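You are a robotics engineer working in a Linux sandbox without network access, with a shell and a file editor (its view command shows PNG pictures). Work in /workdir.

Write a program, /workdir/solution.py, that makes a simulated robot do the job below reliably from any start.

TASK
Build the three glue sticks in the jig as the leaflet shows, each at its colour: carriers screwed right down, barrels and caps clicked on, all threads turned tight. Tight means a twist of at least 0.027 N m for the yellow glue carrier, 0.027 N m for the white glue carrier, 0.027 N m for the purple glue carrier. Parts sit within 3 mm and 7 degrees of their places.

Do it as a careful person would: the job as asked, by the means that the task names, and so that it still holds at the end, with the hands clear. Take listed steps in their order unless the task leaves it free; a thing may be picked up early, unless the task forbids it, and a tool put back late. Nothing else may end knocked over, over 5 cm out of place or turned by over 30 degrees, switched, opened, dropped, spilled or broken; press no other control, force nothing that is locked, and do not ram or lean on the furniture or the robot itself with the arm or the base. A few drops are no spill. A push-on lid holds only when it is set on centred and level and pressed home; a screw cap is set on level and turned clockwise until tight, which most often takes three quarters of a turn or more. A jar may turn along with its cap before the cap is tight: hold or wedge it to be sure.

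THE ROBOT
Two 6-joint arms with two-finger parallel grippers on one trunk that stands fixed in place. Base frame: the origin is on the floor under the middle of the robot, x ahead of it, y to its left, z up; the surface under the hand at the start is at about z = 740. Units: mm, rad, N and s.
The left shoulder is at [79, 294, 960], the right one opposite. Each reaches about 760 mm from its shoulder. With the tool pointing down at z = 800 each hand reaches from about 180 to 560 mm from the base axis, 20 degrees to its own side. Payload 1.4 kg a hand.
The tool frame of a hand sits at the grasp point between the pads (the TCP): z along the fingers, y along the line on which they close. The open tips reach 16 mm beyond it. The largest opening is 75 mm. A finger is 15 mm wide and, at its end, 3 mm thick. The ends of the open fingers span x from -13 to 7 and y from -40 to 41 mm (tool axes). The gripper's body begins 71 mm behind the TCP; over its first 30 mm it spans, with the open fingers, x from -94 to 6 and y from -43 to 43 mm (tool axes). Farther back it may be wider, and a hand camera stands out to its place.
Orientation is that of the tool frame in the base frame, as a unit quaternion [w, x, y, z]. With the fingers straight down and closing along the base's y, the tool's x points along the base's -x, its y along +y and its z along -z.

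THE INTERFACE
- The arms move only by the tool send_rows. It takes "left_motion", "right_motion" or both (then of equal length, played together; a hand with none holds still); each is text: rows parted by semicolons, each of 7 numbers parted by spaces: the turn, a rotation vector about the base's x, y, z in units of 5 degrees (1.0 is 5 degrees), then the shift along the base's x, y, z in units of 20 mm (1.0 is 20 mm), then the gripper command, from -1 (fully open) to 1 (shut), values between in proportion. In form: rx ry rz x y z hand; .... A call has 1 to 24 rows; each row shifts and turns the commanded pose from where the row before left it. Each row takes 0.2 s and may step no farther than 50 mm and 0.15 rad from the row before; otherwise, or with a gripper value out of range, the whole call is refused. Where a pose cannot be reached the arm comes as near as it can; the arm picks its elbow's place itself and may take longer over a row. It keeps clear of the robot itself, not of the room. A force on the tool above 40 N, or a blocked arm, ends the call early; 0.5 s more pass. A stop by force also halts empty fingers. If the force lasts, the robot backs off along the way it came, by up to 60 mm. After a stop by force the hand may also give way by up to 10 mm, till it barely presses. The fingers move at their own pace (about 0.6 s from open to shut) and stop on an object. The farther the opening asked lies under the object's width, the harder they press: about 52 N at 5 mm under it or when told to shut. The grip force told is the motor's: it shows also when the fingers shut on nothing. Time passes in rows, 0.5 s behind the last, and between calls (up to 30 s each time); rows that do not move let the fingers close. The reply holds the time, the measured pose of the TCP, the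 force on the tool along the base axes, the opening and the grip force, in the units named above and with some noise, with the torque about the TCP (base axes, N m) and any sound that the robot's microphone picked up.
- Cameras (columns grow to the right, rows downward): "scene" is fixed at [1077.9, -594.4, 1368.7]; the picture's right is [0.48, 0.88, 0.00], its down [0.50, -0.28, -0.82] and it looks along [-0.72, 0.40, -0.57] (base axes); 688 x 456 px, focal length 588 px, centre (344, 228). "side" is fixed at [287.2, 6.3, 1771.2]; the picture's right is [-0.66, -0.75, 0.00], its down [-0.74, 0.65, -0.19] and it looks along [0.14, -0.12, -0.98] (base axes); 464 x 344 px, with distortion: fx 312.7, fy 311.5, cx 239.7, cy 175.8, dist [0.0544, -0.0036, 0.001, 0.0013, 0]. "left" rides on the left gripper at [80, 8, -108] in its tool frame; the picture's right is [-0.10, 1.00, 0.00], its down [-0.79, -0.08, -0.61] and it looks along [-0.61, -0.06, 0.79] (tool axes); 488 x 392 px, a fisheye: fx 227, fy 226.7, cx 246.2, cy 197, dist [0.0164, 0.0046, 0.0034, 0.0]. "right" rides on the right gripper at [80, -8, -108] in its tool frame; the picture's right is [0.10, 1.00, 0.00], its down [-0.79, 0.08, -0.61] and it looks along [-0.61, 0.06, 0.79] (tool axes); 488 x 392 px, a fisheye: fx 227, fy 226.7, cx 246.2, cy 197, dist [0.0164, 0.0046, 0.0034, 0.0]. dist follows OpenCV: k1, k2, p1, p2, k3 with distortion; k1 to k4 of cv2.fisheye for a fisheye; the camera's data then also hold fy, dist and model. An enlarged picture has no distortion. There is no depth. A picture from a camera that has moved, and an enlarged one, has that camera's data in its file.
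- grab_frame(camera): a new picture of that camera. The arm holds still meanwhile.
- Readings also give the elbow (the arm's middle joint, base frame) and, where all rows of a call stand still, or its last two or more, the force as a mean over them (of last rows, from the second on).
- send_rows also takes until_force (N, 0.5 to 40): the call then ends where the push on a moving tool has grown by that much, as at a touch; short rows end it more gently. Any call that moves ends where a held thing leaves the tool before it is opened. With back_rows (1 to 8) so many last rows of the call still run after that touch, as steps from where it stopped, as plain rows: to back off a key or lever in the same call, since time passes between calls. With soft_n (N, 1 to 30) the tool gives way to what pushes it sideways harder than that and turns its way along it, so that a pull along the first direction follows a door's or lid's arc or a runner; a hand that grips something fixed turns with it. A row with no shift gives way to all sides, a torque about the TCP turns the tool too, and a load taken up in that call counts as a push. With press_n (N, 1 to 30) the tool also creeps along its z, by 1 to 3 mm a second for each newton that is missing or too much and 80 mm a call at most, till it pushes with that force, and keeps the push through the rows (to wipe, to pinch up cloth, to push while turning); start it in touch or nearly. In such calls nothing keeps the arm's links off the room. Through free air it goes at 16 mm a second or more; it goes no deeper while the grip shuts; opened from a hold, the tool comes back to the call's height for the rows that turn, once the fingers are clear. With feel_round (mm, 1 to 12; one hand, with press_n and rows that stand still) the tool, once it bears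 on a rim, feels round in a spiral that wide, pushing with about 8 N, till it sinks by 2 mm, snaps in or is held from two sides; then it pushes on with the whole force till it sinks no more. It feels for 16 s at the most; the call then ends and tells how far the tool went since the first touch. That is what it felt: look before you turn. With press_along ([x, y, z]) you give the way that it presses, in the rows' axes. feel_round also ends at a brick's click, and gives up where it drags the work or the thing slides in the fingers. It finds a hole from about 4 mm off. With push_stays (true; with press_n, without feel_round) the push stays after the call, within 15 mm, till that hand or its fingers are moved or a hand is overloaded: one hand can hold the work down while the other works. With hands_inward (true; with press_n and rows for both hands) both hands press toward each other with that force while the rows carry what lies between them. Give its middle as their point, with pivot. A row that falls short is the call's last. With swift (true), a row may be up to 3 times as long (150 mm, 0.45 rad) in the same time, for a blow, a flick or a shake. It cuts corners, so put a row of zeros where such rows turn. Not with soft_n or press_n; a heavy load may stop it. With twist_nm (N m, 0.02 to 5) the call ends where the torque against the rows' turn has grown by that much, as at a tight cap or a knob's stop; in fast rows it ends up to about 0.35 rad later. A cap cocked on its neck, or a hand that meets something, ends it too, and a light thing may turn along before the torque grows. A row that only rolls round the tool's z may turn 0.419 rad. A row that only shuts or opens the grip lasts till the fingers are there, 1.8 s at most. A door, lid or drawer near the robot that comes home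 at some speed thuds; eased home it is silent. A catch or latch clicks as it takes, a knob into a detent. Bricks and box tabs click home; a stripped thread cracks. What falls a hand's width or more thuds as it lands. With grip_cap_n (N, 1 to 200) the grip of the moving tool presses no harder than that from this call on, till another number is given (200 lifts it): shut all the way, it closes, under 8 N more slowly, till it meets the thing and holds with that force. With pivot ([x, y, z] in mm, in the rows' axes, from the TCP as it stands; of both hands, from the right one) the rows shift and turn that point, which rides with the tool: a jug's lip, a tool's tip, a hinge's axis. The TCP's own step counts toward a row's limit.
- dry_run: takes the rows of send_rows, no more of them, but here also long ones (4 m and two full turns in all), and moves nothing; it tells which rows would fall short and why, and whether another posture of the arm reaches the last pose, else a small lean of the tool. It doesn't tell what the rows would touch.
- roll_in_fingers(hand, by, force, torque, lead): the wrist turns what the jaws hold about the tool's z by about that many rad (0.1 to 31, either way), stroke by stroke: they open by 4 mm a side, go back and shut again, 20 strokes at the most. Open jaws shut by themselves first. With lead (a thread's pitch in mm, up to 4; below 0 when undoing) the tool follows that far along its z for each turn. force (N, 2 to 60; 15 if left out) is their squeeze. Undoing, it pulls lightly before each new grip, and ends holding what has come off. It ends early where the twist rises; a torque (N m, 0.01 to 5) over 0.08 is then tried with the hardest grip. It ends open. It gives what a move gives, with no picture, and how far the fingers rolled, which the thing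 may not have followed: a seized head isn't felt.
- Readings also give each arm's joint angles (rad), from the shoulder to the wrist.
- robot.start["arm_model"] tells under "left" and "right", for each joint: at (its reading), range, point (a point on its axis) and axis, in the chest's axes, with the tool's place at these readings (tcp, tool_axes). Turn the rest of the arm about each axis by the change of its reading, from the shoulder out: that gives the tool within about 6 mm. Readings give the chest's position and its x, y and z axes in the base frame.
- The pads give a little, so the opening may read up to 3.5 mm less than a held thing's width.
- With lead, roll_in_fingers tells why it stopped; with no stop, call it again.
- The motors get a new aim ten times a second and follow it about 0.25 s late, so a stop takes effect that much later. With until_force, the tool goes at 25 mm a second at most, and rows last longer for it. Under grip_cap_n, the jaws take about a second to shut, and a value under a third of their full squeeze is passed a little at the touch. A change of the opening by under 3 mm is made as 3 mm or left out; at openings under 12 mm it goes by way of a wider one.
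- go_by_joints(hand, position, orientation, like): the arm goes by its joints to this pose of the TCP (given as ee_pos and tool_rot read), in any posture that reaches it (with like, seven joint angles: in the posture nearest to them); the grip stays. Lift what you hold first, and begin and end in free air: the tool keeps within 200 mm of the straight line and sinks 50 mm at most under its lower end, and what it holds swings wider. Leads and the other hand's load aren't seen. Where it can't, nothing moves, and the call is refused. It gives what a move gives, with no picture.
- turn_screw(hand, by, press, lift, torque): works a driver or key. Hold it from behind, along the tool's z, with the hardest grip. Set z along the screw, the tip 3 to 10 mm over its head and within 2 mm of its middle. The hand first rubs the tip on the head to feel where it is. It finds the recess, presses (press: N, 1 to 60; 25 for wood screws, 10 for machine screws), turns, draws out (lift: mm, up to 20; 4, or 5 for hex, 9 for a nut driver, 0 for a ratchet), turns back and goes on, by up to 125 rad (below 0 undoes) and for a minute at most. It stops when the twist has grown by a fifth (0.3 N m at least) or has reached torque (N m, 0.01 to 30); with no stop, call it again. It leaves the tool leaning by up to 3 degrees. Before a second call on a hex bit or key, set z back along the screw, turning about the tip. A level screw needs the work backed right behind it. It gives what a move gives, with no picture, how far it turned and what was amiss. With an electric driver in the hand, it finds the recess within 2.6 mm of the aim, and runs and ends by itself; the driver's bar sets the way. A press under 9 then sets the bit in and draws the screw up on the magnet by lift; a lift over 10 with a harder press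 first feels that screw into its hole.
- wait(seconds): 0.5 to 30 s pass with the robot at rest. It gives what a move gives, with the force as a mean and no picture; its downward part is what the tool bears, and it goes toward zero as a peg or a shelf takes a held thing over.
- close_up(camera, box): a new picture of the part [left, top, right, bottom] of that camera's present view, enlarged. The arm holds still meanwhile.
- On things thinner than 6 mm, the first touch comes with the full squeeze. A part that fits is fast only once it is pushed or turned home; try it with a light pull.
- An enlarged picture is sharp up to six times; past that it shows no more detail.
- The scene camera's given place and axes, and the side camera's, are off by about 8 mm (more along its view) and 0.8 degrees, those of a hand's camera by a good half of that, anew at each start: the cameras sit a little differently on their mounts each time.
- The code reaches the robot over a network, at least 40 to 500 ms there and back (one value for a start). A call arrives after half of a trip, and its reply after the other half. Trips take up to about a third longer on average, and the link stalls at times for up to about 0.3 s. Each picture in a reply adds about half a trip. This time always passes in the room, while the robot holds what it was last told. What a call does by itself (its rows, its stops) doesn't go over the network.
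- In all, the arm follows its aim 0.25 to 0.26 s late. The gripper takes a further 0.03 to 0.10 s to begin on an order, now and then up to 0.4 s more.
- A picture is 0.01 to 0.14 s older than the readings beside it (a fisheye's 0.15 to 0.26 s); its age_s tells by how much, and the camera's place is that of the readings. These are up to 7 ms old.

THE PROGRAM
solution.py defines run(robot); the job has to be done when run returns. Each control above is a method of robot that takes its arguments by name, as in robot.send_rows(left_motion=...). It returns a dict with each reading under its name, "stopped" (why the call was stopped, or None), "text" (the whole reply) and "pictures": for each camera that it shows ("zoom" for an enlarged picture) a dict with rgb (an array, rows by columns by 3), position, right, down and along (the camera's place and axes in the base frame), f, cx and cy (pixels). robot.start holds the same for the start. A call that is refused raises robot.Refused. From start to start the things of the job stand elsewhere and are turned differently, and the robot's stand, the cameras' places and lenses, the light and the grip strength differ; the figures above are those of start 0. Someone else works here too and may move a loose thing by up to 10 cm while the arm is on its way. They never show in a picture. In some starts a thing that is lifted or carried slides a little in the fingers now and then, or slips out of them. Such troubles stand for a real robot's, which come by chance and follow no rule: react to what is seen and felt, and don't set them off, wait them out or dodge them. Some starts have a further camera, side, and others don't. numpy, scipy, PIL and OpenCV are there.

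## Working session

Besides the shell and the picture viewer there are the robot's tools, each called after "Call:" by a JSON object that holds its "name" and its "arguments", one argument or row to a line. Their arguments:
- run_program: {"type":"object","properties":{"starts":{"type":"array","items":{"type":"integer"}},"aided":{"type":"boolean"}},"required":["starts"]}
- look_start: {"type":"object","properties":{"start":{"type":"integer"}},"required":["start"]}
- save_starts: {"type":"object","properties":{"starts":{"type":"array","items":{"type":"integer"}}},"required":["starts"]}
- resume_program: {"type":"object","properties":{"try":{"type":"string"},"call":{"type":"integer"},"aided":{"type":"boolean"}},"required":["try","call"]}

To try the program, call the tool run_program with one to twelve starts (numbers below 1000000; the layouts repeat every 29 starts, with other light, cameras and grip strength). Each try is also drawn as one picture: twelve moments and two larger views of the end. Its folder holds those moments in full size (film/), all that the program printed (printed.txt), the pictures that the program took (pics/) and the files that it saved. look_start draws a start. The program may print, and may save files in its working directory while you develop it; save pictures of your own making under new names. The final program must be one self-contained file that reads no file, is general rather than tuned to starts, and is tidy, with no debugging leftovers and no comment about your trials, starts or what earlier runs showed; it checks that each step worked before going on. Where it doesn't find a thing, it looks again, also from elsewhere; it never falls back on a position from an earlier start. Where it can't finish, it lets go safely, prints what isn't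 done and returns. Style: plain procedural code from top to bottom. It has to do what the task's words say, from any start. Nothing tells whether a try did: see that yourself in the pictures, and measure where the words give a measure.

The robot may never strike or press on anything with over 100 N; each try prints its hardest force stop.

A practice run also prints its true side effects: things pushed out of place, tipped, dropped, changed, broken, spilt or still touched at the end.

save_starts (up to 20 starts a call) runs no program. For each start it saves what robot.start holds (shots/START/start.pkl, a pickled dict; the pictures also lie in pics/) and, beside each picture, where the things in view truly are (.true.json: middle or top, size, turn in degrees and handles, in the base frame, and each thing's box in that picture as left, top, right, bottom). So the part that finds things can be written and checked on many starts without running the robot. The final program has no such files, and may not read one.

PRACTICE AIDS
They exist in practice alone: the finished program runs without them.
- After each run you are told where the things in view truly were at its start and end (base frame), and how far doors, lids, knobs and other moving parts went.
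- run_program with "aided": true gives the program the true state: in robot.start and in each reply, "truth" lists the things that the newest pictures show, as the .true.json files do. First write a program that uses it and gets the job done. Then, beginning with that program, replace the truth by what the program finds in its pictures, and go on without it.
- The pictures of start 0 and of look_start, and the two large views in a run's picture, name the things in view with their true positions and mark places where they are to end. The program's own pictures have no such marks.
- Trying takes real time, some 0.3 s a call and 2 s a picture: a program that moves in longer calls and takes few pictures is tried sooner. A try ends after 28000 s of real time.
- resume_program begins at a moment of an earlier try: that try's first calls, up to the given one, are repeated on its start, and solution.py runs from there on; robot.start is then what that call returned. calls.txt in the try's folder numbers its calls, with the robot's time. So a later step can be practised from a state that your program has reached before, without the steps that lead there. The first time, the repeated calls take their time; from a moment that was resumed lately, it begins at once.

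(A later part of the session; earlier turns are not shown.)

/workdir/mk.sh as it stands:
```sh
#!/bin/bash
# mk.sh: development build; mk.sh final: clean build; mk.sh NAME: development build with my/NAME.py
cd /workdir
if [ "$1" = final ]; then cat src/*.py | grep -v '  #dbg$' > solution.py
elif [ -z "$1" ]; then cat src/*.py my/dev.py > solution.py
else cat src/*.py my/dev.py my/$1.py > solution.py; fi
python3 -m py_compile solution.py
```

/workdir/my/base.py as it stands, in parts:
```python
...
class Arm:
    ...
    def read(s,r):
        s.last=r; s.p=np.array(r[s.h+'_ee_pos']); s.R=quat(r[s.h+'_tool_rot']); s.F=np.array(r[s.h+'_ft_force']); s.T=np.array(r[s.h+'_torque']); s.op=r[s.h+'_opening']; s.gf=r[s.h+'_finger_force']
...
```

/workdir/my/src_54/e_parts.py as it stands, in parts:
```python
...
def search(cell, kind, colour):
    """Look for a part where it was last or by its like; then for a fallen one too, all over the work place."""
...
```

Call:
{"name": "run_program", "arguments": {
  "starts": [237,238,239,240,241,242,243,244,245,246,247,248]
}}

```text
start 237: the program ran to its end; ended at 1806 s after 1040 calls; force stops 0; side effects: none; picture: runs/056_start237/film.png
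truly, at the start (base frame, mm): yellow twist knob middle [397.0, 190.0, 774.0], turned -60.0 degrees; yellow glue core middle [503.0, 165.0, 778.0], turned -60.0 degrees; white twist knob middle [434.0, 125.0, 774.0], turned -60.0 degrees; white glue core middle [428.0, 295.0, 778.0], turned -60.0 degrees; purple twist knob middle [359.0, 255.0, 774.0], turned -60.0 degrees; purple glue core middle [466.0, 230.0, 778.0], turned -60.0 degrees; yellow glue carrier middle [365.0, 85.0, 750.0], turned -60.0 degrees; yellow stick barrel middle [434.0, -438.0, 786.0], turned -111.0 degrees; yellow sample cap middle [300.0, -466.0, 758.0], turned -111.0 degrees; white glue carrier middle [327.0, 150.0, 750.0], turned -60.0 degrees; white stick barrel middle [462.0, -368.0, 786.0], turned -111.0 degrees; white sample cap middle [354.0, -326.0, 758.0], turned -111.0 degrees; purple glue carrier middle [290.0, 215.0, 750.0], turned -60.0 degrees; purple stick barrel middle [407.0, -508.0, 786.0], turned -111.0 degrees; purple sample cap middle [327.0, -396.0, 758.0], turned -111.0 degrees; kitting tray middle [378.0, -416.0, 745.0], turned -111.0 degrees
truly, at the end (base frame, mm): yellow twist knob middle [420.0, -70.0, 782.0], turned -88.0 degrees; yellow glue core middle [420.0, -70.0, 818.0], turned -105.0 degrees; white twist knob middle [420.0, -151.0, 783.0], turned -90.0 degrees; white glue core middle [420.0, -151.0, 818.0], turned -129.0 degrees; purple twist knob middle [420.0, -230.0, 783.0], turned -150.0 degrees; purple glue core middle [420.0, -230.0, 818.0], turned -131.0 degrees; yellow glue carrier middle [420.0, -70.0, 778.0], turned 104.0 degrees; yellow stick barrel middle [420.0, -70.0, 808.0], turned -56.0 degrees; yellow sample cap middle [420.0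, -70.0, 850.0], turned -46.0 degrees; white glue carrier middle [420.0, -151.0, 778.0], turned 83.0 degrees; white stick barrel middle [420.0, -151.0, 808.0], turned -78.0 degrees; white sample cap middle [420.0, -151.0, 851.0], turned -82.0 degrees; purple glue carrier middle [420.0, -230.0, 778.0], turned 62.0 degrees; purple stick barrel middle [420.0, -230.0, 808.0], turned -69.0 degrees; purple sample cap middle [420.0, -230.0, 851.0], turned -80.0 degrees; kitting tray middle [378.0, -416.0, 745.0], turned -111.0 degrees

start 238: the program ran to its end; ended at 1767 s after 1111 calls; force stops 0; side effects: none; picture: runs/056_start238/film.png
truly, at the start (base frame, mm): yellow twist knob middle [472.0, 179.0, 774.0], turned -108.0 degrees; yellow glue core middle [524.0, 83.0, 778.0], turned -108.0 degrees; white twist knob middle [448.0, 108.0, 774.0], turned -108.0 degrees; white glue core middle [571.0, 225.0, 778.0], turned -108.0 degrees; purple twist knob middle [495.0, 250.0, 774.0], turned -108.0 degrees; purple glue core middle [548.0, 154.0, 778.0], turned -108.0 degrees; yellow glue carrier middle [372.0, 133.0, 750.0], turned -108.0 degrees; yellow stick barrel middle [527.0, -457.0, 786.0], turned -82.0 degrees; yellow sample cap middle [424.0, -548.0, 758.0], turned -82.0 degrees; white glue carrier middle [396.0, 204.0, 750.0], turned -108.0 degrees; white stick barrel middle [516.0, -383.0, 786.0], turned -82.0 degrees; white sample cap middle [402.0, -400.0, 758.0], turned -82.0 degrees; purple glue carrier middle [420.0, 275.0, 750.0], turned -108.0 degrees; purple stick barrel middle [538.0, -532.0, 786.0], turned -82.0 degrees; purple sample cap middle [413.0, -474.0, 758.0], turned -82.0 degrees; kitting tray middle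 [468.0, -466.0, 745.0], turned -82.0 degrees
truly, at the end (base frame, mm): yellow twist knob middle [520.0, -70.0, 782.0], turned -150.0 degrees; yellow glue core middle [520.0, -71.0, 818.0], turned -134.0 degrees; white twist knob middle [519.0, -150.0, 782.0], turned -150.0 degrees; white glue core middle [519.0, -151.0, 818.0], turned -158.0 degrees; purple twist knob middle [520.0, -230.0, 783.0], turned -150.0 degrees; purple glue core middle [520.0, -230.0, 818.0], turned -155.0 degrees; yellow glue carrier middle [520.0, -70.0, 778.0], turned 43.0 degrees; yellow stick barrel middle [520.0, -70.0, 808.0], turned -35.0 degrees; yellow sample cap middle [520.0, -70.0, 851.0], turned -19.0 degrees; white glue carrier middle [519.0, -150.0, 778.0], turned 28.0 degrees; white stick barrel middle [519.0, -150.0, 808.0], turned -50.0 degrees; white sample cap middle [519.0, -150.0, 850.0], turned -46.0 degrees; purple glue carrier middle [520.0, -230.0, 778.0], turned 6.0 degrees; purple stick barrel middle [520.0, -230.0, 808.0], turned -47.0 degrees; purple sample cap middle [520.0, -230.0, 851.0], turned -46.0 degrees; kitting tray middle [468.0, -466.0, 745.0], turned -82.0 degrees

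start 239: the program ran to its end; ended at 1679 s after 1047 calls; force stops 0; side effects: none; picture: runs/056_start239/film.png
truly, at the start (base frame, mm): yellow twist knob middle [491.0, 112.0, 774.0], turned -100.0 degrees; yellow glue core middle [557.0, 25.0, 778.0], turned -100.0 degrees; white twist knob middle [479.0, 38.0, 774.0], turned -100.0 degrees; white glue core middle [583.0, 173.0, 778.0], turned -100.0 degrees; purple twist knob middle [504.0, 186.0, 774.0], turned -100.0 degrees; purple glue core middle [570.0, 99.0, 778.0], turned -100.0 degrees; yellow glue carrier middle [400.0, 52.0, 750.0], turned -100.0 degrees; yellow stick barrel middle [589.0, -517.0, 786.0], turned -122.0 degrees; yellow sample cap middle [452.0, -519.0, 758.0], turned -122.0 degrees; white glue carrier middle [412.0, 126.0, 750.0], turned -100.0 degrees; white stick barrel middle [629.0, -453.0, 786.0], turned -122.0 degrees; white sample cap middle [532.0, -392.0, 758.0], turned -122.0 degrees; purple glue carrier middle [425.0, 200.0, 750.0], turned -100.0 degrees; purple stick barrel middle [549.0, -580.0, 786.0], turned -122.0 degrees; purple sample cap middle [492.0, -456.0, 758.0], turned -122.0 degrees; kitting tray middle [538.0, -485.0, 745.0], turned -122.0 degrees
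truly, at the end (base frame, mm): yellow twist knob middle [570.0, -120.0, 783.0], turned -152.0 degrees; yellow glue core middle [570.0, -121.0, 818.0], turned -114.0 degrees; white twist knob middle [570.0, -200.0, 783.0], turned -150.0 degrees; white glue core middle [570.0, -201.0, 818.0], turned -155.0 degrees; purple twist knob middle [570.0, -281.0, 783.0], turned -150.0 degrees; purple glue core middle [570.0, -281.0, 818.0], turned -158.0 degrees; yellow glue carrier middle [570.0, -120.0, 778.0], turned 52.0 degrees; yellow stick barrel middle [570.0, -120.0, 808.0], turned -80.0 degrees; yellow sample cap middle [570.0, -120.0, 851.0], turned -73.0 degrees; white glue carrier middle [570.0, -200.0, 778.0], turned 41.0 degrees; white stick barrel middle [570.0, -200.0, 808.0], turned -95.0 degrees; white sample cap middle [570.0, -200.0, 851.0], turned -99.0 degrees; purple glue carrier middle [570.0, -281.0, 778.0], turned 16.0 degrees; purple stick barrel middle [570.0, -281.0, 808.0], turned -89.0 degrees; purple sample cap middle [570.0, -281.0, 851.0], turned -99.0 degrees; kitting tray middle [538.0, -485.0, 745.0], turned -122.0 degrees

start 240: the program ran to its end; ended at 1965 s after 1163 calls; force stops 0; side effects: none; picture: runs/056_start240/film.png
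truly, at the start (base frame, mm): yellow twist knob middle [493.0, 174.0, 774.0], turned -81.0 degrees; yellow glue core middle [583.0, 112.0, 778.0], turned -81.0 degrees; white twist knob middle [504.0, 100.0, 774.0], turned -81.0 degrees; white glue core middle [561.0, 260.0, 778.0], turned -81.0 degrees; purple twist knob middle [482.0, 248.0, 774.0], turned -81.0 degrees; purple glue core middle [572.0, 186.0, 778.0], turned -81.0 degrees; yellow glue carrier middle [425.0, 88.0, 750.0], turned -81.0 degrees; yellow stick barrel middle [539.0, -386.0, 786.0], turned -95.0 degrees; yellow sample cap middle [418.0, -452.0, 758.0], turned -95.0 degrees; white glue carrier middle [414.0, 162.0, 750.0], turned -81.0 degrees; white stick barrel middle [545.0, -312.0, 786.0], turned -95.0 degrees; white sample cap middle [431.0, -302.0, 758.0], turned -95.0 degrees; purple glue carrier middle [402.0, 236.0, 750.0], turned -81.0 degrees; purple stick barrel middle [533.0, -461.0, 786.0], turned -95.0 degrees; purple sample cap middle [424.0, -377.0, 758.0], turned -95.0 degrees; kitting tray middle [479.0, -381.0, 745.0], turned -95.0 degrees
truly, at the end (base frame, mm): yellow twist knob middle [570.0, -21.0, 783.0], turned -150.0 degrees; yellow glue core middle [570.0, -20.0, 818.0], turned -105.0 degrees; white twist knob middle [570.0, -100.0, 783.0], turned -90.0 degrees; white glue core middle [570.0, -100.0, 818.0], turned -128.0 degrees; purple twist knob middle [569.0, -180.0, 783.0], turned -150.0 degrees; purple glue core middle [570.0, -181.0, 818.0], turned -127.0 degrees; yellow glue carrier middle [570.0, -21.0, 778.0], turned 80.0 degrees; yellow stick barrel middle [570.0, -21.0, 808.0], turned -55.0 degrees; yellow sample cap middle [570.0, -21.0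, 851.0], turned -42.0 degrees; white glue carrier middle [570.0, -100.0, 778.0], turned 67.0 degrees; white stick barrel middle [570.0, -100.0, 808.0], turned -72.0 degrees; white sample cap middle [570.0, -100.0, 851.0], turned -72.0 degrees; purple glue carrier middle [569.0, -180.0, 778.0], turned 50.0 degrees; purple stick barrel middle [569.0, -180.0, 808.0], turned -62.0 degrees; purple sample cap middle [569.0, -180.0, 851.0], turned -69.0 degrees; kitting tray middle [479.0, -381.0, 745.0], turned -95.0 degrees

start 241: the program ran to its end; ended at 1742 s after 984 calls; force stops 0; side effects: none; picture: runs/056_start241/film.png
truly, at the start (base frame, mm): yellow twist knob middle [385.0, 181.0, 774.0], turned -96.0 degrees; yellow glue core middle [457.0, 98.0, 778.0], turned -96.0 degrees; white twist knob middle [377.0, 106.0, 774.0], turned -96.0 degrees; white glue core middle [473.0, 247.0, 778.0], turned -96.0 degrees; purple twist knob middle [394.0, 256.0, 774.0], turned -96.0 degrees; purple glue core middle [465.0, 172.0, 778.0], turned -96.0 degrees; yellow glue carrier middle [298.0, 115.0, 750.0], turned -96.0 degrees; yellow stick barrel middle [476.0, -391.0, 786.0], turned -75.0 degrees; yellow sample cap middle [385.0, -493.0, 758.0], turned -75.0 degrees; white glue carrier middle [306.0, 190.0, 750.0], turned -96.0 degrees; white stick barrel middle [457.0, -319.0, 786.0], turned -75.0 degrees; white sample cap middle [346.0, -348.0, 758.0], turned -75.0 degrees; purple glue carrier middle [314.0, 264.0, 750.0], turned -96.0 degrees; purple stick barrel middle [496.0, -464.0, 786.0], turned -75.0 degrees; purple sample cap middle [365.0, -421.0, 758.0], turned -75.0 degrees; kitting tray middle [418.0, -407.0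, 745.0], turned -75.0 degrees
truly, at the end (base frame, mm): yellow twist knob middle [470.0, -21.0, 783.0], turned -90.0 degrees; yellow glue core middle [470.0, -21.0, 818.0], turned -106.0 degrees; white twist knob middle [470.0, -100.0, 782.0], turned -150.0 degrees; white glue core middle [470.0, -100.0, 818.0], turned -146.0 degrees; purple twist knob middle [469.0, -180.0, 783.0], turned -150.0 degrees; purple glue core middle [469.0, -181.0, 818.0], turned -151.0 degrees; yellow glue carrier middle [470.0, -21.0, 778.0], turned 58.0 degrees; yellow stick barrel middle [470.0, -21.0, 808.0], turned -27.0 degrees; yellow sample cap middle [470.0, -21.0, 851.0], turned -7.0 degrees; white glue carrier middle [470.0, -100.0, 778.0], turned 45.0 degrees; white stick barrel middle [470.0, -100.0, 808.0], turned -45.0 degrees; white sample cap middle [470.0, -101.0, 850.0], turned -31.0 degrees; purple glue carrier middle [469.0, -180.0, 778.0], turned 32.0 degrees; purple stick barrel middle [469.0, -180.0, 808.0], turned -38.0 degrees; purple sample cap middle [469.0, -180.0, 851.0], turned -35.0 degrees; kitting tray middle [418.0, -407.0, 745.0], turned -75.0 degrees

start 242: the program ran to its end; ended at 1527 s after 901 calls; force stops 0; side effects: none; picture: runs/056_start242/film.png
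truly, at the start (base frame, mm): yellow twist knob middle [514.0, 17.0, 774.0], turned -113.0 degrees; yellow glue core middle [558.0, -84.0, 778.0], turned -113.0 degrees; white twist knob middle [484.0, -52.0, 774.0], turned -113.0 degrees; white glue core middle [617.0, 54.0, 778.0], turned -113.0 degrees; purple twist knob middle [543.0, 86.0, 774.0], turned -113.0 degrees; purple glue core middle [587.0, -15.0, 778.0], turned -113.0 degrees; yellow glue carrier middle [411.0, -21.0, 750.0], turned -113.0 degrees; yellow stick barrel middle [548.0, -598.0, 786.0], turned -94.0 degrees; yellow sample cap middle [428.0, -664.0, 758.0], turned -94.0 degrees; white glue carrier middle [440.0, 48.0, 750.0], turned -113.0 degrees; white stick barrel middle [554.0, -523.0, 786.0], turned -94.0 degrees; white sample cap middle [439.0, -514.0, 758.0], turned -94.0 degrees; purple glue carrier middle [469.0, 117.0, 750.0], turned -113.0 degrees; purple stick barrel middle [543.0, -673.0, 786.0], turned -94.0 degrees; purple sample cap middle [433.0, -589.0, 758.0], turned -94.0 degrees; kitting tray middle [514.0, 17.0, 745.0], turned -113.0 degrees
truly, at the end (base frame, mm): yellow twist knob middle [519.0, -220.0, 783.0], turned -150.0 degrees; yellow glue core middle [519.0, -220.0, 818.0], turned -126.0 degrees; white twist knob middle [520.0, -300.0, 783.0], turned -151.0 degrees; white glue core middle [520.0, -300.0, 818.0], turned -169.0 degrees; purple twist knob middle [519.0, -380.0, 783.0], turned -150.0 degrees; purple glue core middle [519.0, -380.0, 818.0], turned -150.0 degrees; yellow glue carrier middle [519.0, -220.0, 778.0], turned 38.0 degrees; yellow stick barrel middle [519.0, -220.0, 808.0], turned -52.0 degrees; yellow sample cap middle [519.0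, -220.0, 851.0], turned -39.0 degrees; white glue carrier middle [520.0, -300.0, 778.0], turned 23.0 degrees; white stick barrel middle [520.0, -300.0, 808.0], turned -69.0 degrees; white sample cap middle [520.0, -300.0, 851.0], turned -64.0 degrees; purple glue carrier middle [519.0, -380.0, 778.0], turned 11.0 degrees; purple stick barrel middle [519.0, -380.0, 808.0], turned -65.0 degrees; purple sample cap middle [519.0, -380.0, 851.0], turned -66.0 degrees; kitting tray middle [488.0, -593.0, 745.0], turned -94.0 degrees

start 243: the program ran to its end; ended at 1905 s after 1188 calls; force stops 0; side effects: none; picture: runs/056_start243/film.png
truly, at the start (base frame, mm): yellow twist knob middle [501.0, 216.0, 774.0], turned -104.0 degrees; yellow glue core middle [560.0, 124.0, 778.0], turned -104.0 degrees; white twist knob middle [482.0, 144.0, 774.0], turned -104.0 degrees; white glue core middle [597.0, 269.0, 778.0], turned -104.0 degrees; purple twist knob middle [519.0, 289.0, 774.0], turned -104.0 degrees; purple glue core middle [578.0, 197.0, 778.0], turned -104.0 degrees; yellow glue carrier middle [405.0, 164.0, 750.0], turned -104.0 degrees; yellow stick barrel middle [570.0, -413.0, 786.0], turned -88.0 degrees; yellow sample cap middle [457.0, -491.0, 758.0], turned -88.0 degrees; white glue carrier middle [423.0, 236.0, 750.0], turned -104.0 degrees; white stick barrel middle [568.0, -338.0, 786.0], turned -88.0 degrees; white sample cap middle [453.0, -341.0, 758.0], turned -88.0 degrees; purple glue carrier middle [442.0, 309.0, 750.0], turned -104.0 degrees; purple stick barrel middle [572.0, -488.0, 786.0], turned -88.0 degrees; purple sample cap middle [455.0, -416.0, 758.0], turned -88.0 degrees; kitting tray middle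 [501.0, 216.0, 745.0], turned -104.0 degrees
truly, at the end (base frame, mm): yellow twist knob middle [570.0, -20.0, 782.0], turned -150.0 degrees; yellow glue core middle [569.0, -20.0, 818.0], turned -124.0 degrees; white twist knob middle [570.0, -100.0, 783.0], turned -151.0 degrees; white glue core middle [570.0, -100.0, 818.0], turned -150.0 degrees; purple twist knob middle [570.0, -180.0, 783.0], turned -150.0 degrees; purple glue core middle [570.0, -180.0, 818.0], turned -151.0 degrees; yellow glue carrier middle [570.0, -20.0, 778.0], turned 50.0 degrees; yellow stick barrel middle [570.0, -20.0, 808.0], turned -47.0 degrees; yellow sample cap middle [570.0, -20.0, 850.0], turned -32.0 degrees; white glue carrier middle [570.0, -100.0, 778.0], turned 34.0 degrees; white stick barrel middle [570.0, -100.0, 808.0], turned -61.0 degrees; white sample cap middle [570.0, -100.0, 851.0], turned -60.0 degrees; purple glue carrier middle [570.0, -180.0, 778.0], turned 16.0 degrees; purple stick barrel middle [570.0, -180.0, 808.0], turned -54.0 degrees; purple sample cap middle [570.0, -180.0, 851.0], turned -58.0 degrees; kitting tray middle [510.0, -415.0, 745.0], turned -88.0 degrees

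start 244: the program ran to its end; ended at 1684 s after 986 calls; force stops 0; side effects: none; picture: runs/056_start244/film.png
truly, at the start (base frame, mm): yellow twist knob middle [339.0, 198.0, 774.0], turned -95.0 degrees; yellow glue core middle [413.0, 116.0, 778.0], turned -95.0 degrees; white twist knob middle [333.0, 123.0, 774.0], turned -95.0 degrees; white glue core middle [425.0, 266.0, 778.0], turned -95.0 degrees; purple twist knob middle [346.0, 273.0, 774.0], turned -95.0 degrees; purple glue core middle [419.0, 191.0, 778.0], turned -95.0 degrees; yellow glue carrier middle [253.0, 130.0, 750.0], turned -95.0 degrees; yellow stick barrel middle [447.0, -415.0, 786.0], turned -88.0 degrees; yellow sample cap middle [335.0, -493.0, 758.0], turned -88.0 degrees; white glue carrier middle [260.0, 205.0, 750.0], turned -95.0 degrees; white stick barrel middle [445.0, -340.0, 786.0], turned -88.0 degrees; white sample cap middle [330.0, -344.0, 758.0], turned -88.0 degrees; purple glue carrier middle [266.0, 280.0, 750.0], turned -95.0 degrees; purple stick barrel middle [450.0, -490.0, 786.0], turned -88.0 degrees; purple sample cap middle [332.0, -418.0, 758.0], turned -88.0 degrees; kitting tray middle [387.0, -417.0, 745.0], turned -88.0 degrees
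truly, at the end (base frame, mm): yellow twist knob middle [420.0, -20.0, 783.0], turned -90.0 degrees; yellow glue core middle [420.0, -20.0, 818.0], turned -106.0 degrees; white twist knob middle [420.0, -100.0, 783.0], turned -150.0 degrees; white glue core middle [420.0, -101.0, 818.0], turned -159.0 degrees; purple glue core middle [421.0, -180.0, 818.0], turned -152.0 degrees; yellow glue carrier middle [420.0, -20.0, 778.0], turned 56.0 degrees; yellow stick barrel middle [420.0, -20.0, 808.0], turned -32.0 degrees; yellow sample cap middle [420.0, -20.0, 851.0], turned -14.0 degrees; white glue carrier middle [420.0, -100.0, 778.0], turned 45.0 degrees; white stick barrel middle [420.0, -100.0, 808.0], turned -52.0 degrees; white sample cap middle [420.0, -100.0, 851.0], turned -49.0 degrees; purple glue carrier middle [420.0, -180.0, 778.0], turned 56.0 degrees; purple stick barrel middle [420.0, -180.0, 808.0], turned -42.0 degrees; purple sample cap middle [420.0, -180.0, 851.0], turned -44.0 degrees; kitting tray middle [387.0, -417.0, 745.0], turned -88.0 degrees

start 245: the program ran to its end; ended at 1824 s after 1070 calls; force stops 0; side effects: none; picture: runs/056_start245/film.png
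truly, at the start (base frame, mm): yellow twist knob middle [492.0, 181.0, 774.0], turned -109.0 degrees; yellow glue core middle [544.0, 84.0, 778.0], turned -109.0 degrees; white twist knob middle [468.0, 110.0, 774.0], turned -109.0 degrees; white glue core middle [592.0, 226.0, 778.0], turned -109.0 degrees; purple twist knob middle [516.0, 252.0, 774.0], turned -109.0 degrees; purple glue core middle [568.0, 155.0, 778.0], turned -109.0 degrees; yellow glue carrier middle [392.0, 136.0, 750.0], turned -109.0 degrees; yellow stick barrel middle [513.0, -413.0, 786.0], turned -89.0 degrees; yellow sample cap middle [400.0, -491.0, 758.0], turned -89.0 degrees; white glue carrier middle [416.0, 207.0, 750.0], turned -109.0 degrees; white stick barrel middle [511.0, -338.0, 786.0], turned -89.0 degrees; white sample cap middle [396.0, -341.0, 758.0], turned -89.0 degrees; purple glue carrier middle [440.0, 278.0, 750.0], turned -109.0 degrees; purple stick barrel middle [515.0, -488.0, 786.0], turned -89.0 degrees; purple sample cap middle [398.0, -416.0, 758.0], turned -89.0 degrees; kitting tray middle [453.0, -414.0, 745.0], turned -89.0 degrees
truly, at the end (base frame, mm): yellow twist knob middle [470.0, -70.0, 783.0], turned -150.0 degrees; yellow glue core middle [470.0, -70.0, 818.0], turned -141.0 degrees; white twist knob middle [470.0, -150.0, 783.0], turned -150.0 degrees; white glue core middle [469.0, -150.0, 818.0], turned -157.0 degrees; purple twist knob middle [470.0, -230.0, 783.0], turned -150.0 degrees; purple glue core middle [470.0, -231.0, 818.0], turned -167.0 degrees; yellow glue carrier middle [470.0, -70.0, 778.0], turned 46.0 degrees; yellow stick barrel middle [470.0, -70.0, 808.0], turned -44.0 degrees; yellow sample cap middle [470.0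, -70.0, 851.0], turned -29.0 degrees; white glue carrier middle [470.0, -150.0, 778.0], turned 20.0 degrees; white stick barrel middle [470.0, -150.0, 808.0], turned -63.0 degrees; white sample cap middle [470.0, -150.0, 851.0], turned -60.0 degrees; purple glue carrier middle [470.0, -230.0, 778.0], turned -1.0 degrees; purple stick barrel middle [470.0, -230.0, 808.0], turned -55.0 degrees; purple sample cap middle [470.0, -230.0, 851.0], turned -59.0 degrees; kitting tray middle [453.0, -414.0, 745.0], turned -89.0 degrees

start 246: the program ran to its end; ended at 2248 s after 1195 calls; force stops 0; side effects: none; picture: runs/056_start246/film.png
truly, at the start (base frame, mm): yellow twist knob middle [541.0, 173.0, 774.0], turned -109.0 degrees; yellow glue core middle [591.0, 76.0, 778.0], turned -109.0 degrees; white twist knob middle [516.0, 103.0, 774.0], turned -109.0 degrees; white glue core middle [641.0, 217.0, 778.0], turned -109.0 degrees; purple twist knob middle [566.0, 244.0, 774.0], turned -109.0 degrees; purple glue core middle [616.0, 147.0, 778.0], turned -109.0 degrees; yellow glue carrier middle [440.0, 129.0, 750.0], turned -109.0 degrees; yellow stick barrel middle [578.0, -401.0, 786.0], turned -80.0 degrees; yellow sample cap middle [479.0, -496.0, 758.0], turned -80.0 degrees; white glue carrier middle [465.0, 200.0, 750.0], turned -109.0 degrees; white stick barrel middle [564.0, -328.0, 786.0], turned -80.0 degrees; white sample cap middle [451.0, -348.0, 758.0], turned -80.0 degrees; purple glue carrier middle [490.0, 271.0, 750.0], turned -109.0 degrees; purple stick barrel middle [592.0, -475.0, 786.0], turned -80.0 degrees; purple sample cap middle [465.0, -422.0, 758.0], turned -80.0 degrees; kitting tray middle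 [541.0, 173.0, 745.0], turned -109.0 degrees
truly, at the end (base frame, mm): yellow twist knob middle [570.0, -20.0, 783.0], turned -150.0 degrees; yellow glue core middle [570.0, -20.0, 818.0], turned -162.0 degrees; white twist knob middle [570.0, -101.0, 783.0], turned -150.0 degrees; white glue core middle [569.0, -100.0, 818.0], turned -151.0 degrees; purple twist knob middle [569.0, -180.0, 783.0], turned -150.0 degrees; purple glue core middle [569.0, -181.0, 818.0], turned -151.0 degrees; yellow glue carrier middle [570.0, -20.0, 778.0], turned 50.0 degrees; yellow stick barrel middle [570.0, -20.0, 808.0], turned -37.0 degrees; yellow sample cap middle [570.0, -20.0, 851.0], turned -23.0 degrees; white glue carrier middle [570.0, -101.0, 778.0], turned 34.0 degrees; white stick barrel middle [570.0, -101.0, 808.0], turned -53.0 degrees; white sample cap middle [570.0, -101.0, 851.0], turned -53.0 degrees; purple glue carrier middle [569.0, -180.0, 778.0], turned 15.0 degrees; purple stick barrel middle [569.0, -180.0, 808.0], turned -44.0 degrees; purple sample cap middle [569.0, -180.0, 851.0], turned -47.0 degrees; kitting tray middle [519.0, -412.0, 745.0], turned -80.0 degrees

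start 247: the program ran to its end; ended at 1927 s after 1227 calls; force stops 0; side effects: none; picture: runs/056_start247/film.png
truly, at the start (base frame, mm): yellow twist knob middle [516.0, 173.0, 774.0], turned -86.0 degrees; yellow glue core middle [601.0, 103.0, 778.0], turned -86.0 degrees; white twist knob middle [521.0, 98.0, 774.0], turned -86.0 degrees; white glue core middle [591.0, 253.0, 778.0], turned -86.0 degrees; purple twist knob middle [511.0, 247.0, 774.0], turned -86.0 degrees; purple glue core middle [596.0, 178.0, 778.0], turned -86.0 degrees; yellow glue carrier middle [441.0, 93.0, 750.0], turned -86.0 degrees; yellow stick barrel middle [553.0, -456.0, 786.0], turned -88.0 degrees; yellow sample cap middle [440.0, -534.0, 758.0], turned -88.0 degrees; white glue carrier middle [436.0, 167.0, 750.0], turned -86.0 degrees; white stick barrel middle [551.0, -381.0, 786.0], turned -88.0 degrees; white sample cap middle [436.0, -384.0, 758.0], turned -88.0 degrees; purple glue carrier middle [431.0, 242.0, 750.0], turned -86.0 degrees; purple stick barrel middle [555.0, -531.0, 786.0], turned -88.0 degrees; purple sample cap middle [438.0, -459.0, 758.0], turned -88.0 degrees; kitting tray middle [493.0, -457.0, 745.0], turned -88.0 degrees
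truly, at the end (base frame, mm): yellow twist knob middle [570.0, -70.0, 782.0], turned -150.0 degrees; yellow glue core middle [570.0, -70.0, 818.0], turned -110.0 degrees; white twist knob middle [570.0, -150.0, 783.0], turned -150.0 degrees; white glue core middle [570.0, -150.0, 818.0], turned -132.0 degrees; purple twist knob middle [570.0, -230.0, 783.0], turned -150.0 degrees; purple glue core middle [570.0, -230.0, 818.0], turned -135.0 degrees; yellow glue carrier middle [570.0, -70.0, 778.0], turned 71.0 degrees; yellow stick barrel middle [570.0, -70.0, 808.0], turned -45.0 degrees; yellow sample cap middle [570.0, -70.0, 850.0], turned -31.0 degrees; white glue carrier middle [570.0, -150.0, 778.0], turned 58.0 degrees; white stick barrel middle [570.0, -150.0, 808.0], turned -62.0 degrees; white sample cap middle [569.0, -150.0, 851.0], turned -60.0 degrees; purple glue carrier middle [570.0, -230.0, 778.0], turned 55.0 degrees; purple stick barrel middle [570.0, -230.0, 808.0], turned -54.0 degrees; purple sample cap middle [569.0, -230.0, 851.0], turned -56.0 degrees; kitting tray middle [493.0, -457.0, 745.0], turned -88.0 degrees

start 248: the program ran to its end; ended at 1619 s after 959 calls; force stops 0; side effects: none; picture: runs/056_start248/film.png
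truly, at the start (base frame, mm): yellow twist knob middle [523.0, 0.0, 774.0], turned -97.0 degrees; yellow glue core middle [594.0, -83.0, 778.0], turned -97.0 degrees; white twist knob middle [514.0, -74.0, 774.0], turned -97.0 degrees; white glue core middle [611.0, 66.0, 778.0], turned -97.0 degrees; purple twist knob middle [531.0, 75.0, 774.0], turned -97.0 degrees; purple glue core middle [602.0, -9.0, 778.0], turned -97.0 degrees; yellow glue carrier middle [435.0, -65.0, 750.0], turned -97.0 degrees; yellow stick barrel middle [536.0, -535.0, 786.0], turned -66.0 degrees; yellow sample cap middle [461.0, -650.0, 758.0], turned -66.0 degrees; white glue carrier middle [443.0, 10.0, 750.0], turned -97.0 degrees; white stick barrel middle [506.0, -466.0, 786.0], turned -66.0 degrees; white sample cap middle [400.0, -513.0, 758.0], turned -66.0 degrees; purple glue carrier middle [452.0, 84.0, 750.0], turned -97.0 degrees; purple stick barrel middle [566.0, -603.0, 786.0], turned -66.0 degrees; purple sample cap middle [431.0, -581.0, 758.0], turned -66.0 degrees; kitting tray middle [481.0, -559.0, 745.0], turned -66.0 degrees
truly, at the end (base frame, mm): yellow twist knob middle [519.0, -170.0, 783.0], turned -151.0 degrees; yellow glue core middle [519.0, -171.0, 818.0], turned -103.0 degrees; white twist knob middle [520.0, -250.0, 783.0], turned -151.0 degrees; white glue core middle [520.0, -250.0, 818.0], turned -142.0 degrees; purple twist knob middle [519.0, -330.0, 783.0], turned -150.0 degrees; purple glue core middle [519.0, -330.0, 818.0], turned -127.0 degrees; yellow glue carrier middle [519.0, -170.0, 778.0], turned 65.0 degrees; yellow stick barrel middle [519.0, -170.0, 808.0], turned -24.0 degrees; yellow sample cap middle [519.0, -170.0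, 851.0], turned -9.0 degrees; white glue carrier middle [520.0, -250.0, 778.0], turned 51.0 degrees; white stick barrel middle [520.0, -250.0, 808.0], turned -39.0 degrees; white sample cap middle [520.0, -250.0, 851.0], turned -28.0 degrees; purple glue carrier middle [519.0, -330.0, 778.0], turned 35.0 degrees; purple stick barrel middle [519.0, -330.0, 808.0], turned -39.0 degrees; purple sample cap middle [519.0, -330.0, 851.0], turned -33.0 degrees; kitting tray middle [481.0, -559.0, 745.0], turned -66.0 degrees
```

```bash
cd /workdir; cat my/sm.py; python3 my/sm.py 56 200
```

```text
import sys,glob,re
for d in sorted(glob.glob('/workdir/runs/%03d_start*'%int(sys.argv[1]))):
    try: L=open(d+'/out.txt').read().split('\n')
    except Exception: print(d,'no out'); continue
    ins=[l.split() for l in L if l.startswith('INSTALLED')]
    print(d.split('/')[-1],'inst',len(ins),'bad',[' '.join(i[1:4])+' '+i[4][:5] for i in ins if i[3]!='True' or i[4]=='None'],'plans',sum(l.startswith('== plan') for l in L),'left',sum(l.startswith('== plan') and 'left' in l for l in L),
      'sights',sum(' sight ' in l for l in L),'caught',[l.split()[1] for l in L if l.startswith('caught')],'press',[l.split()[1] for l in L if l.startswith('pressed')],[l for l in L if l.startswith('END')])
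    shown=0
    for i,l in enumerate(L):
        if shown<9 and ((l.startswith('  [') and not l.endswith('heard: snap')) or l.startswith(('Not done','!!','PICTURE')) or 'Error' in l or 'Refused' in l) or l.startswith('Not done'): shown+=1; print('    L%d'%(i+1),re.sub(' +',' ',re.sub(r'T \[.*?\] ','',l))[:int(sys.argv[2]) if len(sys.argv)>2 else 200])
056_start237 inst 15 bad [] plans 20 left 5 sights 165 caught ['cap', 'cap'] press ['24', '18', '24', '27', '21', '18'] ['END real 2140 cpu 80 sim 1806 calls 1040']
056_start238 inst 15 bad [] plans 22 left 7 sights 158 caught [] press ['21', '21', '36', '27', '27', '12'] ['END real 2077 cpu 84 sim 1767 calls 1111']
056_start239 inst 15 bad [] plans 20 left 5 sights 141 caught [] press ['24', '21', '18', '12', '15', '24'] ['END real 1982 cpu 81 sim 1679 calls 1047']
056_start240 inst 15 bad [] plans 22 left 7 sights 152 caught [] press ['24', '15', '21', '24', '24', '18'] ['END real 2268 cpu 88 sim 1965 calls 1163']
056_start241 inst 15 bad [] plans 19 left 4 sights 154 caught [] press ['24', '21', '21', '27', '18', '24'] ['END real 2089 cpu 76 sim 1742 calls 984']
056_start242 inst 15 bad [] plans 17 left 2 sights 135 caught [] press ['21', '18', '21', '15', '21', '18'] ['END real 1857 cpu 89 sim 1527 calls 901']
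056_start243 inst 15 bad [] plans 23 left 8 sights 162 caught [] press ['24', '18', '15', '18', '15', '27'] ['END real 2223 cpu 96 sim 1905 calls 1188']
056_start244 inst 15 bad [] plans 19 left 4 sights 147 caught [] press ['18', '27', '21', '18', '9', '21'] ['END real 1965 cpu 76 sim 1684 calls 986']
056_start245 inst 15 bad [] plans 22 left 7 sights 150 caught [] press ['15', '24', '21', '18', '15', '15'] ['END real 2070 cpu 81 sim 1824 calls 1070']
056_start246 inst 15 bad [] plans 22 left 7 sights 174 caught [] press ['24', '15', '33', '18', '24', '21'] ['END real 2582 cpu 99 sim 2247 calls 1195']
056_start247 inst 15 bad [] plans 23 left 8 sights 179 caught [] press ['18', '24', '27', '18', '24', '21'] ['END real 2249 cpu 94 sim 1926 calls 1227']
056_start248 inst 15 bad [] plans 17 left 2 sights 150 caught [] press ['24', '21', '18', '15', '27', '24'] ['END real 1934 cpu 83 sim 1619 calls 959']
```

View /workdir/runs/056_start244/film.png

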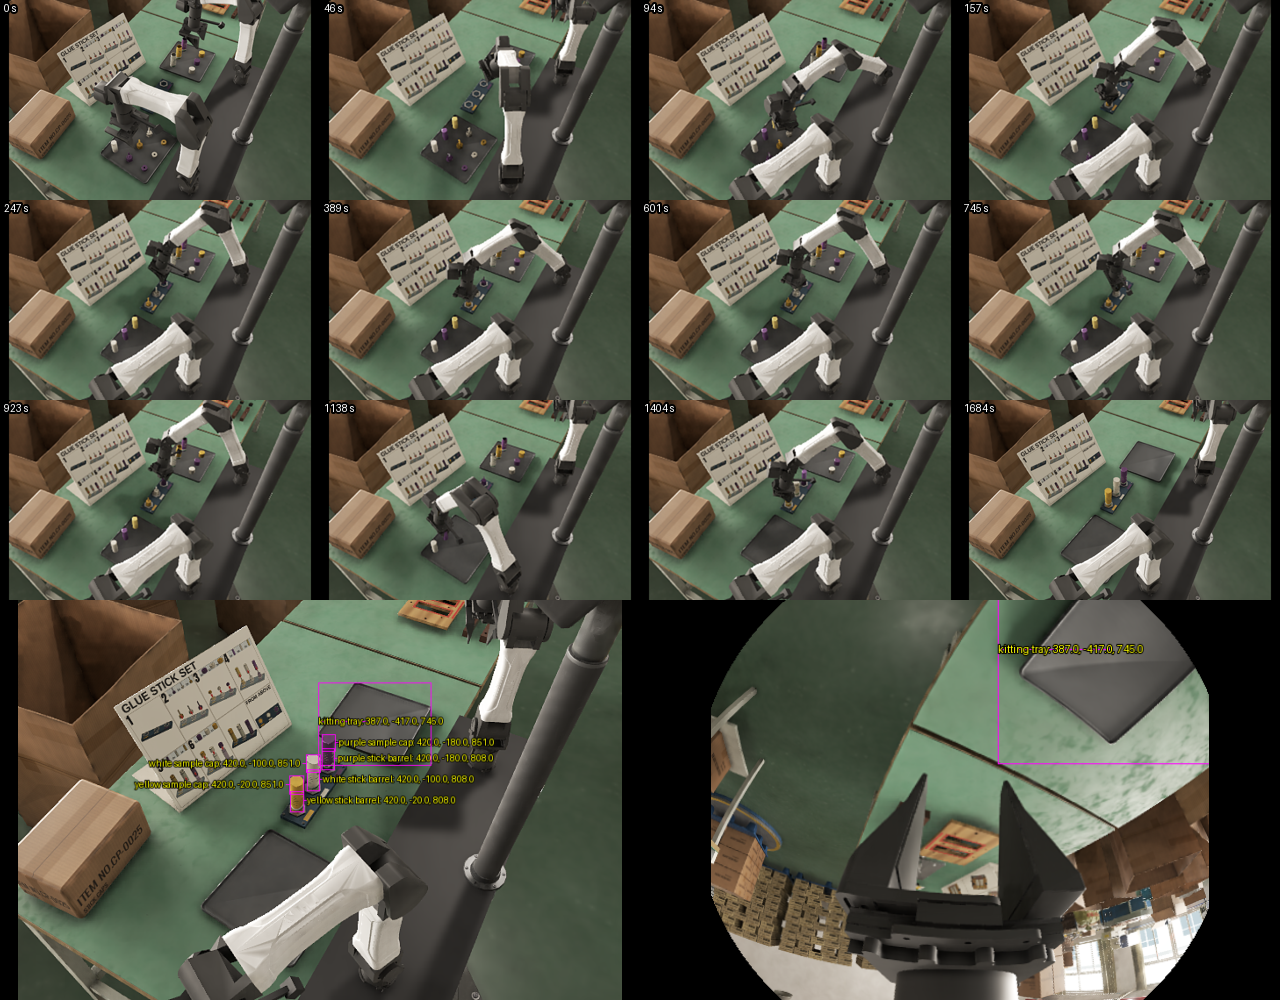

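```bash
cd /workdir && python3 - <<'E'
import glob,re
for f in sorted(glob.glob('runs/056*/out.txt')):
    cur=[];o=[]
    for l in open(f):
        m=re.search(r'twist ([-\d.]+) free ([-\d.]+) sum ([\d.]+) h ([\d.]+) from ([\d.]+)',l)
        if m: cur.append(m)
        if l.startswith('INSTALLED carrier'):
            o.append('%s/%s h%s'%(','.join(m[1][1:] if m[1][0]=='0' else m[1] for m in cur),cur[-1][2][1:] if cur else '-',l.split()[-1][:4])); cur=[]
    print(f[14:17],' | '.join(o))
E
```

```text
237 .00,.06,.09,.11/.03 h19.9 | .06,.16/.03 h19.6 | .06,.17/.03 h19.5
238 .02,.03,.07,.06,.17/.03 h19.6 | .09,.09/.02 h19.7 | .04,.13,.18/.03 h20.0
239 .03,.18/.02 h20.0 | .02,.16/.01 h20.3 | .05,.12,.08/.03 h19.8
240 .08,.17/.02 h20.0 | .01,.11,.10,.11/.04 h20.2 | .05,.13,.14/.03 h19.8
241 .05,.16/.03 h19.8 | .05,.20/.03 h19.8 | .00,.07,.13/.02 h19.6
242 .06,.17/.02 h19.8 | .03,.14,.14/.04 h20.8 | .06,.18/.03 h19.8
243 .06,.15/.04 h19.7 | .03,.12,.10/.03 h19.7 | .03,.14,.17/.04 h19.6
244 .04,.13,.13/.03 h20.3 | .08,.15/.03 h19.9 | .10,.10,.14/.04 h19.9
245 .06,.15/.02 h19.9 | .05,.13,.21/.03 h19.7 | .08,.20/.02 h20.1
246 .16/.03 h20.0 | .02,.09,.11,.08/.04 h20.0 | .06,.16/.03 h19.9
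247 .02,.25/.03 h20.2 | -0.02,.10,.08,.10/.03 h20.0 | .04,.08,.09,.10,.12/.04 h19.5
248 .07,.09,.11/.03 h20.1 | .08,.05,.08,.07,.11/.03 h20.2 | .05,.02,.11,.08,.12/.03 h20.0
```

```bash
cd /workdir && ./mk.sh final && wc solution.py && awk 'length>120{print FILENAME": "FNR": "length": "$0}' solution.py; grep -n -E 'dbg|note\(|print\(|checkpoint|open\(|pickle' solution.py; python3 -m pyflakes solution.py 2>&1 | head; python3 - <<'E'
import ast,re,collections
s=open('/workdir/solution.py').read(); t=ast.parse(s)
names=collections.Counter(n.id for n in ast.walk(t) if isinstance(n,ast.Name) and isinstance(n.ctx,ast.Load))
for n in t.body:
    if isinstance(n,ast.FunctionDef) and not names[n.name]: print('unused func',n.name)
    if isinstance(n,ast.Assign):
        for x in n.targets:
            if isinstance(x,ast.Name) and not names[x.id]: print('unused const',x.id)
for f in ast.walk(t):
    if isinstance(f,ast.FunctionDef):
        st={n.id for n in ast.walk(f) if isinstance(n,ast.Name) and isinstance(n.ctx,ast.Store)}|{a.arg for a in f.args.args}
        ld={n.id for n in ast.walk(f) if isinstance(n,ast.Name) and isinstance(n.ctx,ast.Load)}
        if st-ld-{'_'}: print(f.name,'unused',st-ld-{'_'})
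at_s={n.attr for n in ast.walk(t) if isinstance(n,ast.Attribute) and isinstance(n.ctx,ast.Store)}|{k.arg for n in ast.walk(t) if isinstance(n,ast.Call) and getattr(n.func,'id','')=='SimpleNamespace' for k in n.keywords}
at_l={n.attr for n in ast.walk(t) if isinstance(n,ast.Attribute) and isinstance(n.ctx,ast.Load)}
print('attrs never read',at_s-at_l)
import builtins
glob_={n.name for n in t.body if isinstance(n,ast.FunctionDef)}|{x.id for n in t.body if isinstance(n,ast.Assign) for x in n.targets if isinstance(x,ast.Name)}|{'np','cv2','product','SimpleNamespace','least_squares','Rotation'}|set(dir(builtins))
for f in t.body:
    if isinstance(f,ast.FunctionDef):
        loc={n.id for n in ast.walk(f) if isinstance(n,ast.Name) and isinstance(n.ctx,ast.Store)}|{a.arg for g in ast.walk(f) if isinstance(g,(ast.FunctionDef,ast.Lambda)) for a in g.args.args+([g.args.vararg] if g.args.vararg else [])+([g.args.kwarg] if g.args.kwarg else [])+g.args.kwonlyargs}|{g.name for g in ast.walk(f) if isinstance(g,ast.FunctionDef)}
        u={n.id for n in ast.walk(f) if isinstance(n,ast.Name)}-loc-glob_
        if u: print('undefined',f.name,u)
E
```

```text
 1523  8971 68242 solution.py
solution.py: 832: 124:             for weight, pose in (find for way in ways_to_rest(kind, centre, fallen) for find in scan(pic, kind, way, half)):
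solution.py: 840: 123:         if (kind, colour) in wanted - seen and near and not any(in_line(pic["position"], *part, middle) for part in taken):
solution.py: 878: 125:     pose, match = locate(pic, lambda at: visible_edges(pic, kind, at), [guess], across, 10, free_turn(kind, guess, 0.008), 4)
solution.py: 975: 124:             relay = distance(cell.right, spot) < far - 30 and plan_move(cell, cell.left, kind, colour, upright(spot), False)
solution.py: 1076: 123:         poses = [compose(pic["tool"], compose((turn([0, swing, 0]), np.zeros(3)), compose(job.held, upright(-slide * UP))))
solution.py: 1354: 123:     aims = [shifted(pushing(arm, pose, 12 * pose[0][:, 2], force), trim) for pose, trim in zip(poses, stroke.trims[steps])]
1523:            print("Not done on the %s stick: %s." % (colour, ", ".join(missing)))
python3.13: No module named pyflakes
unused func run
attrs never read set()
```

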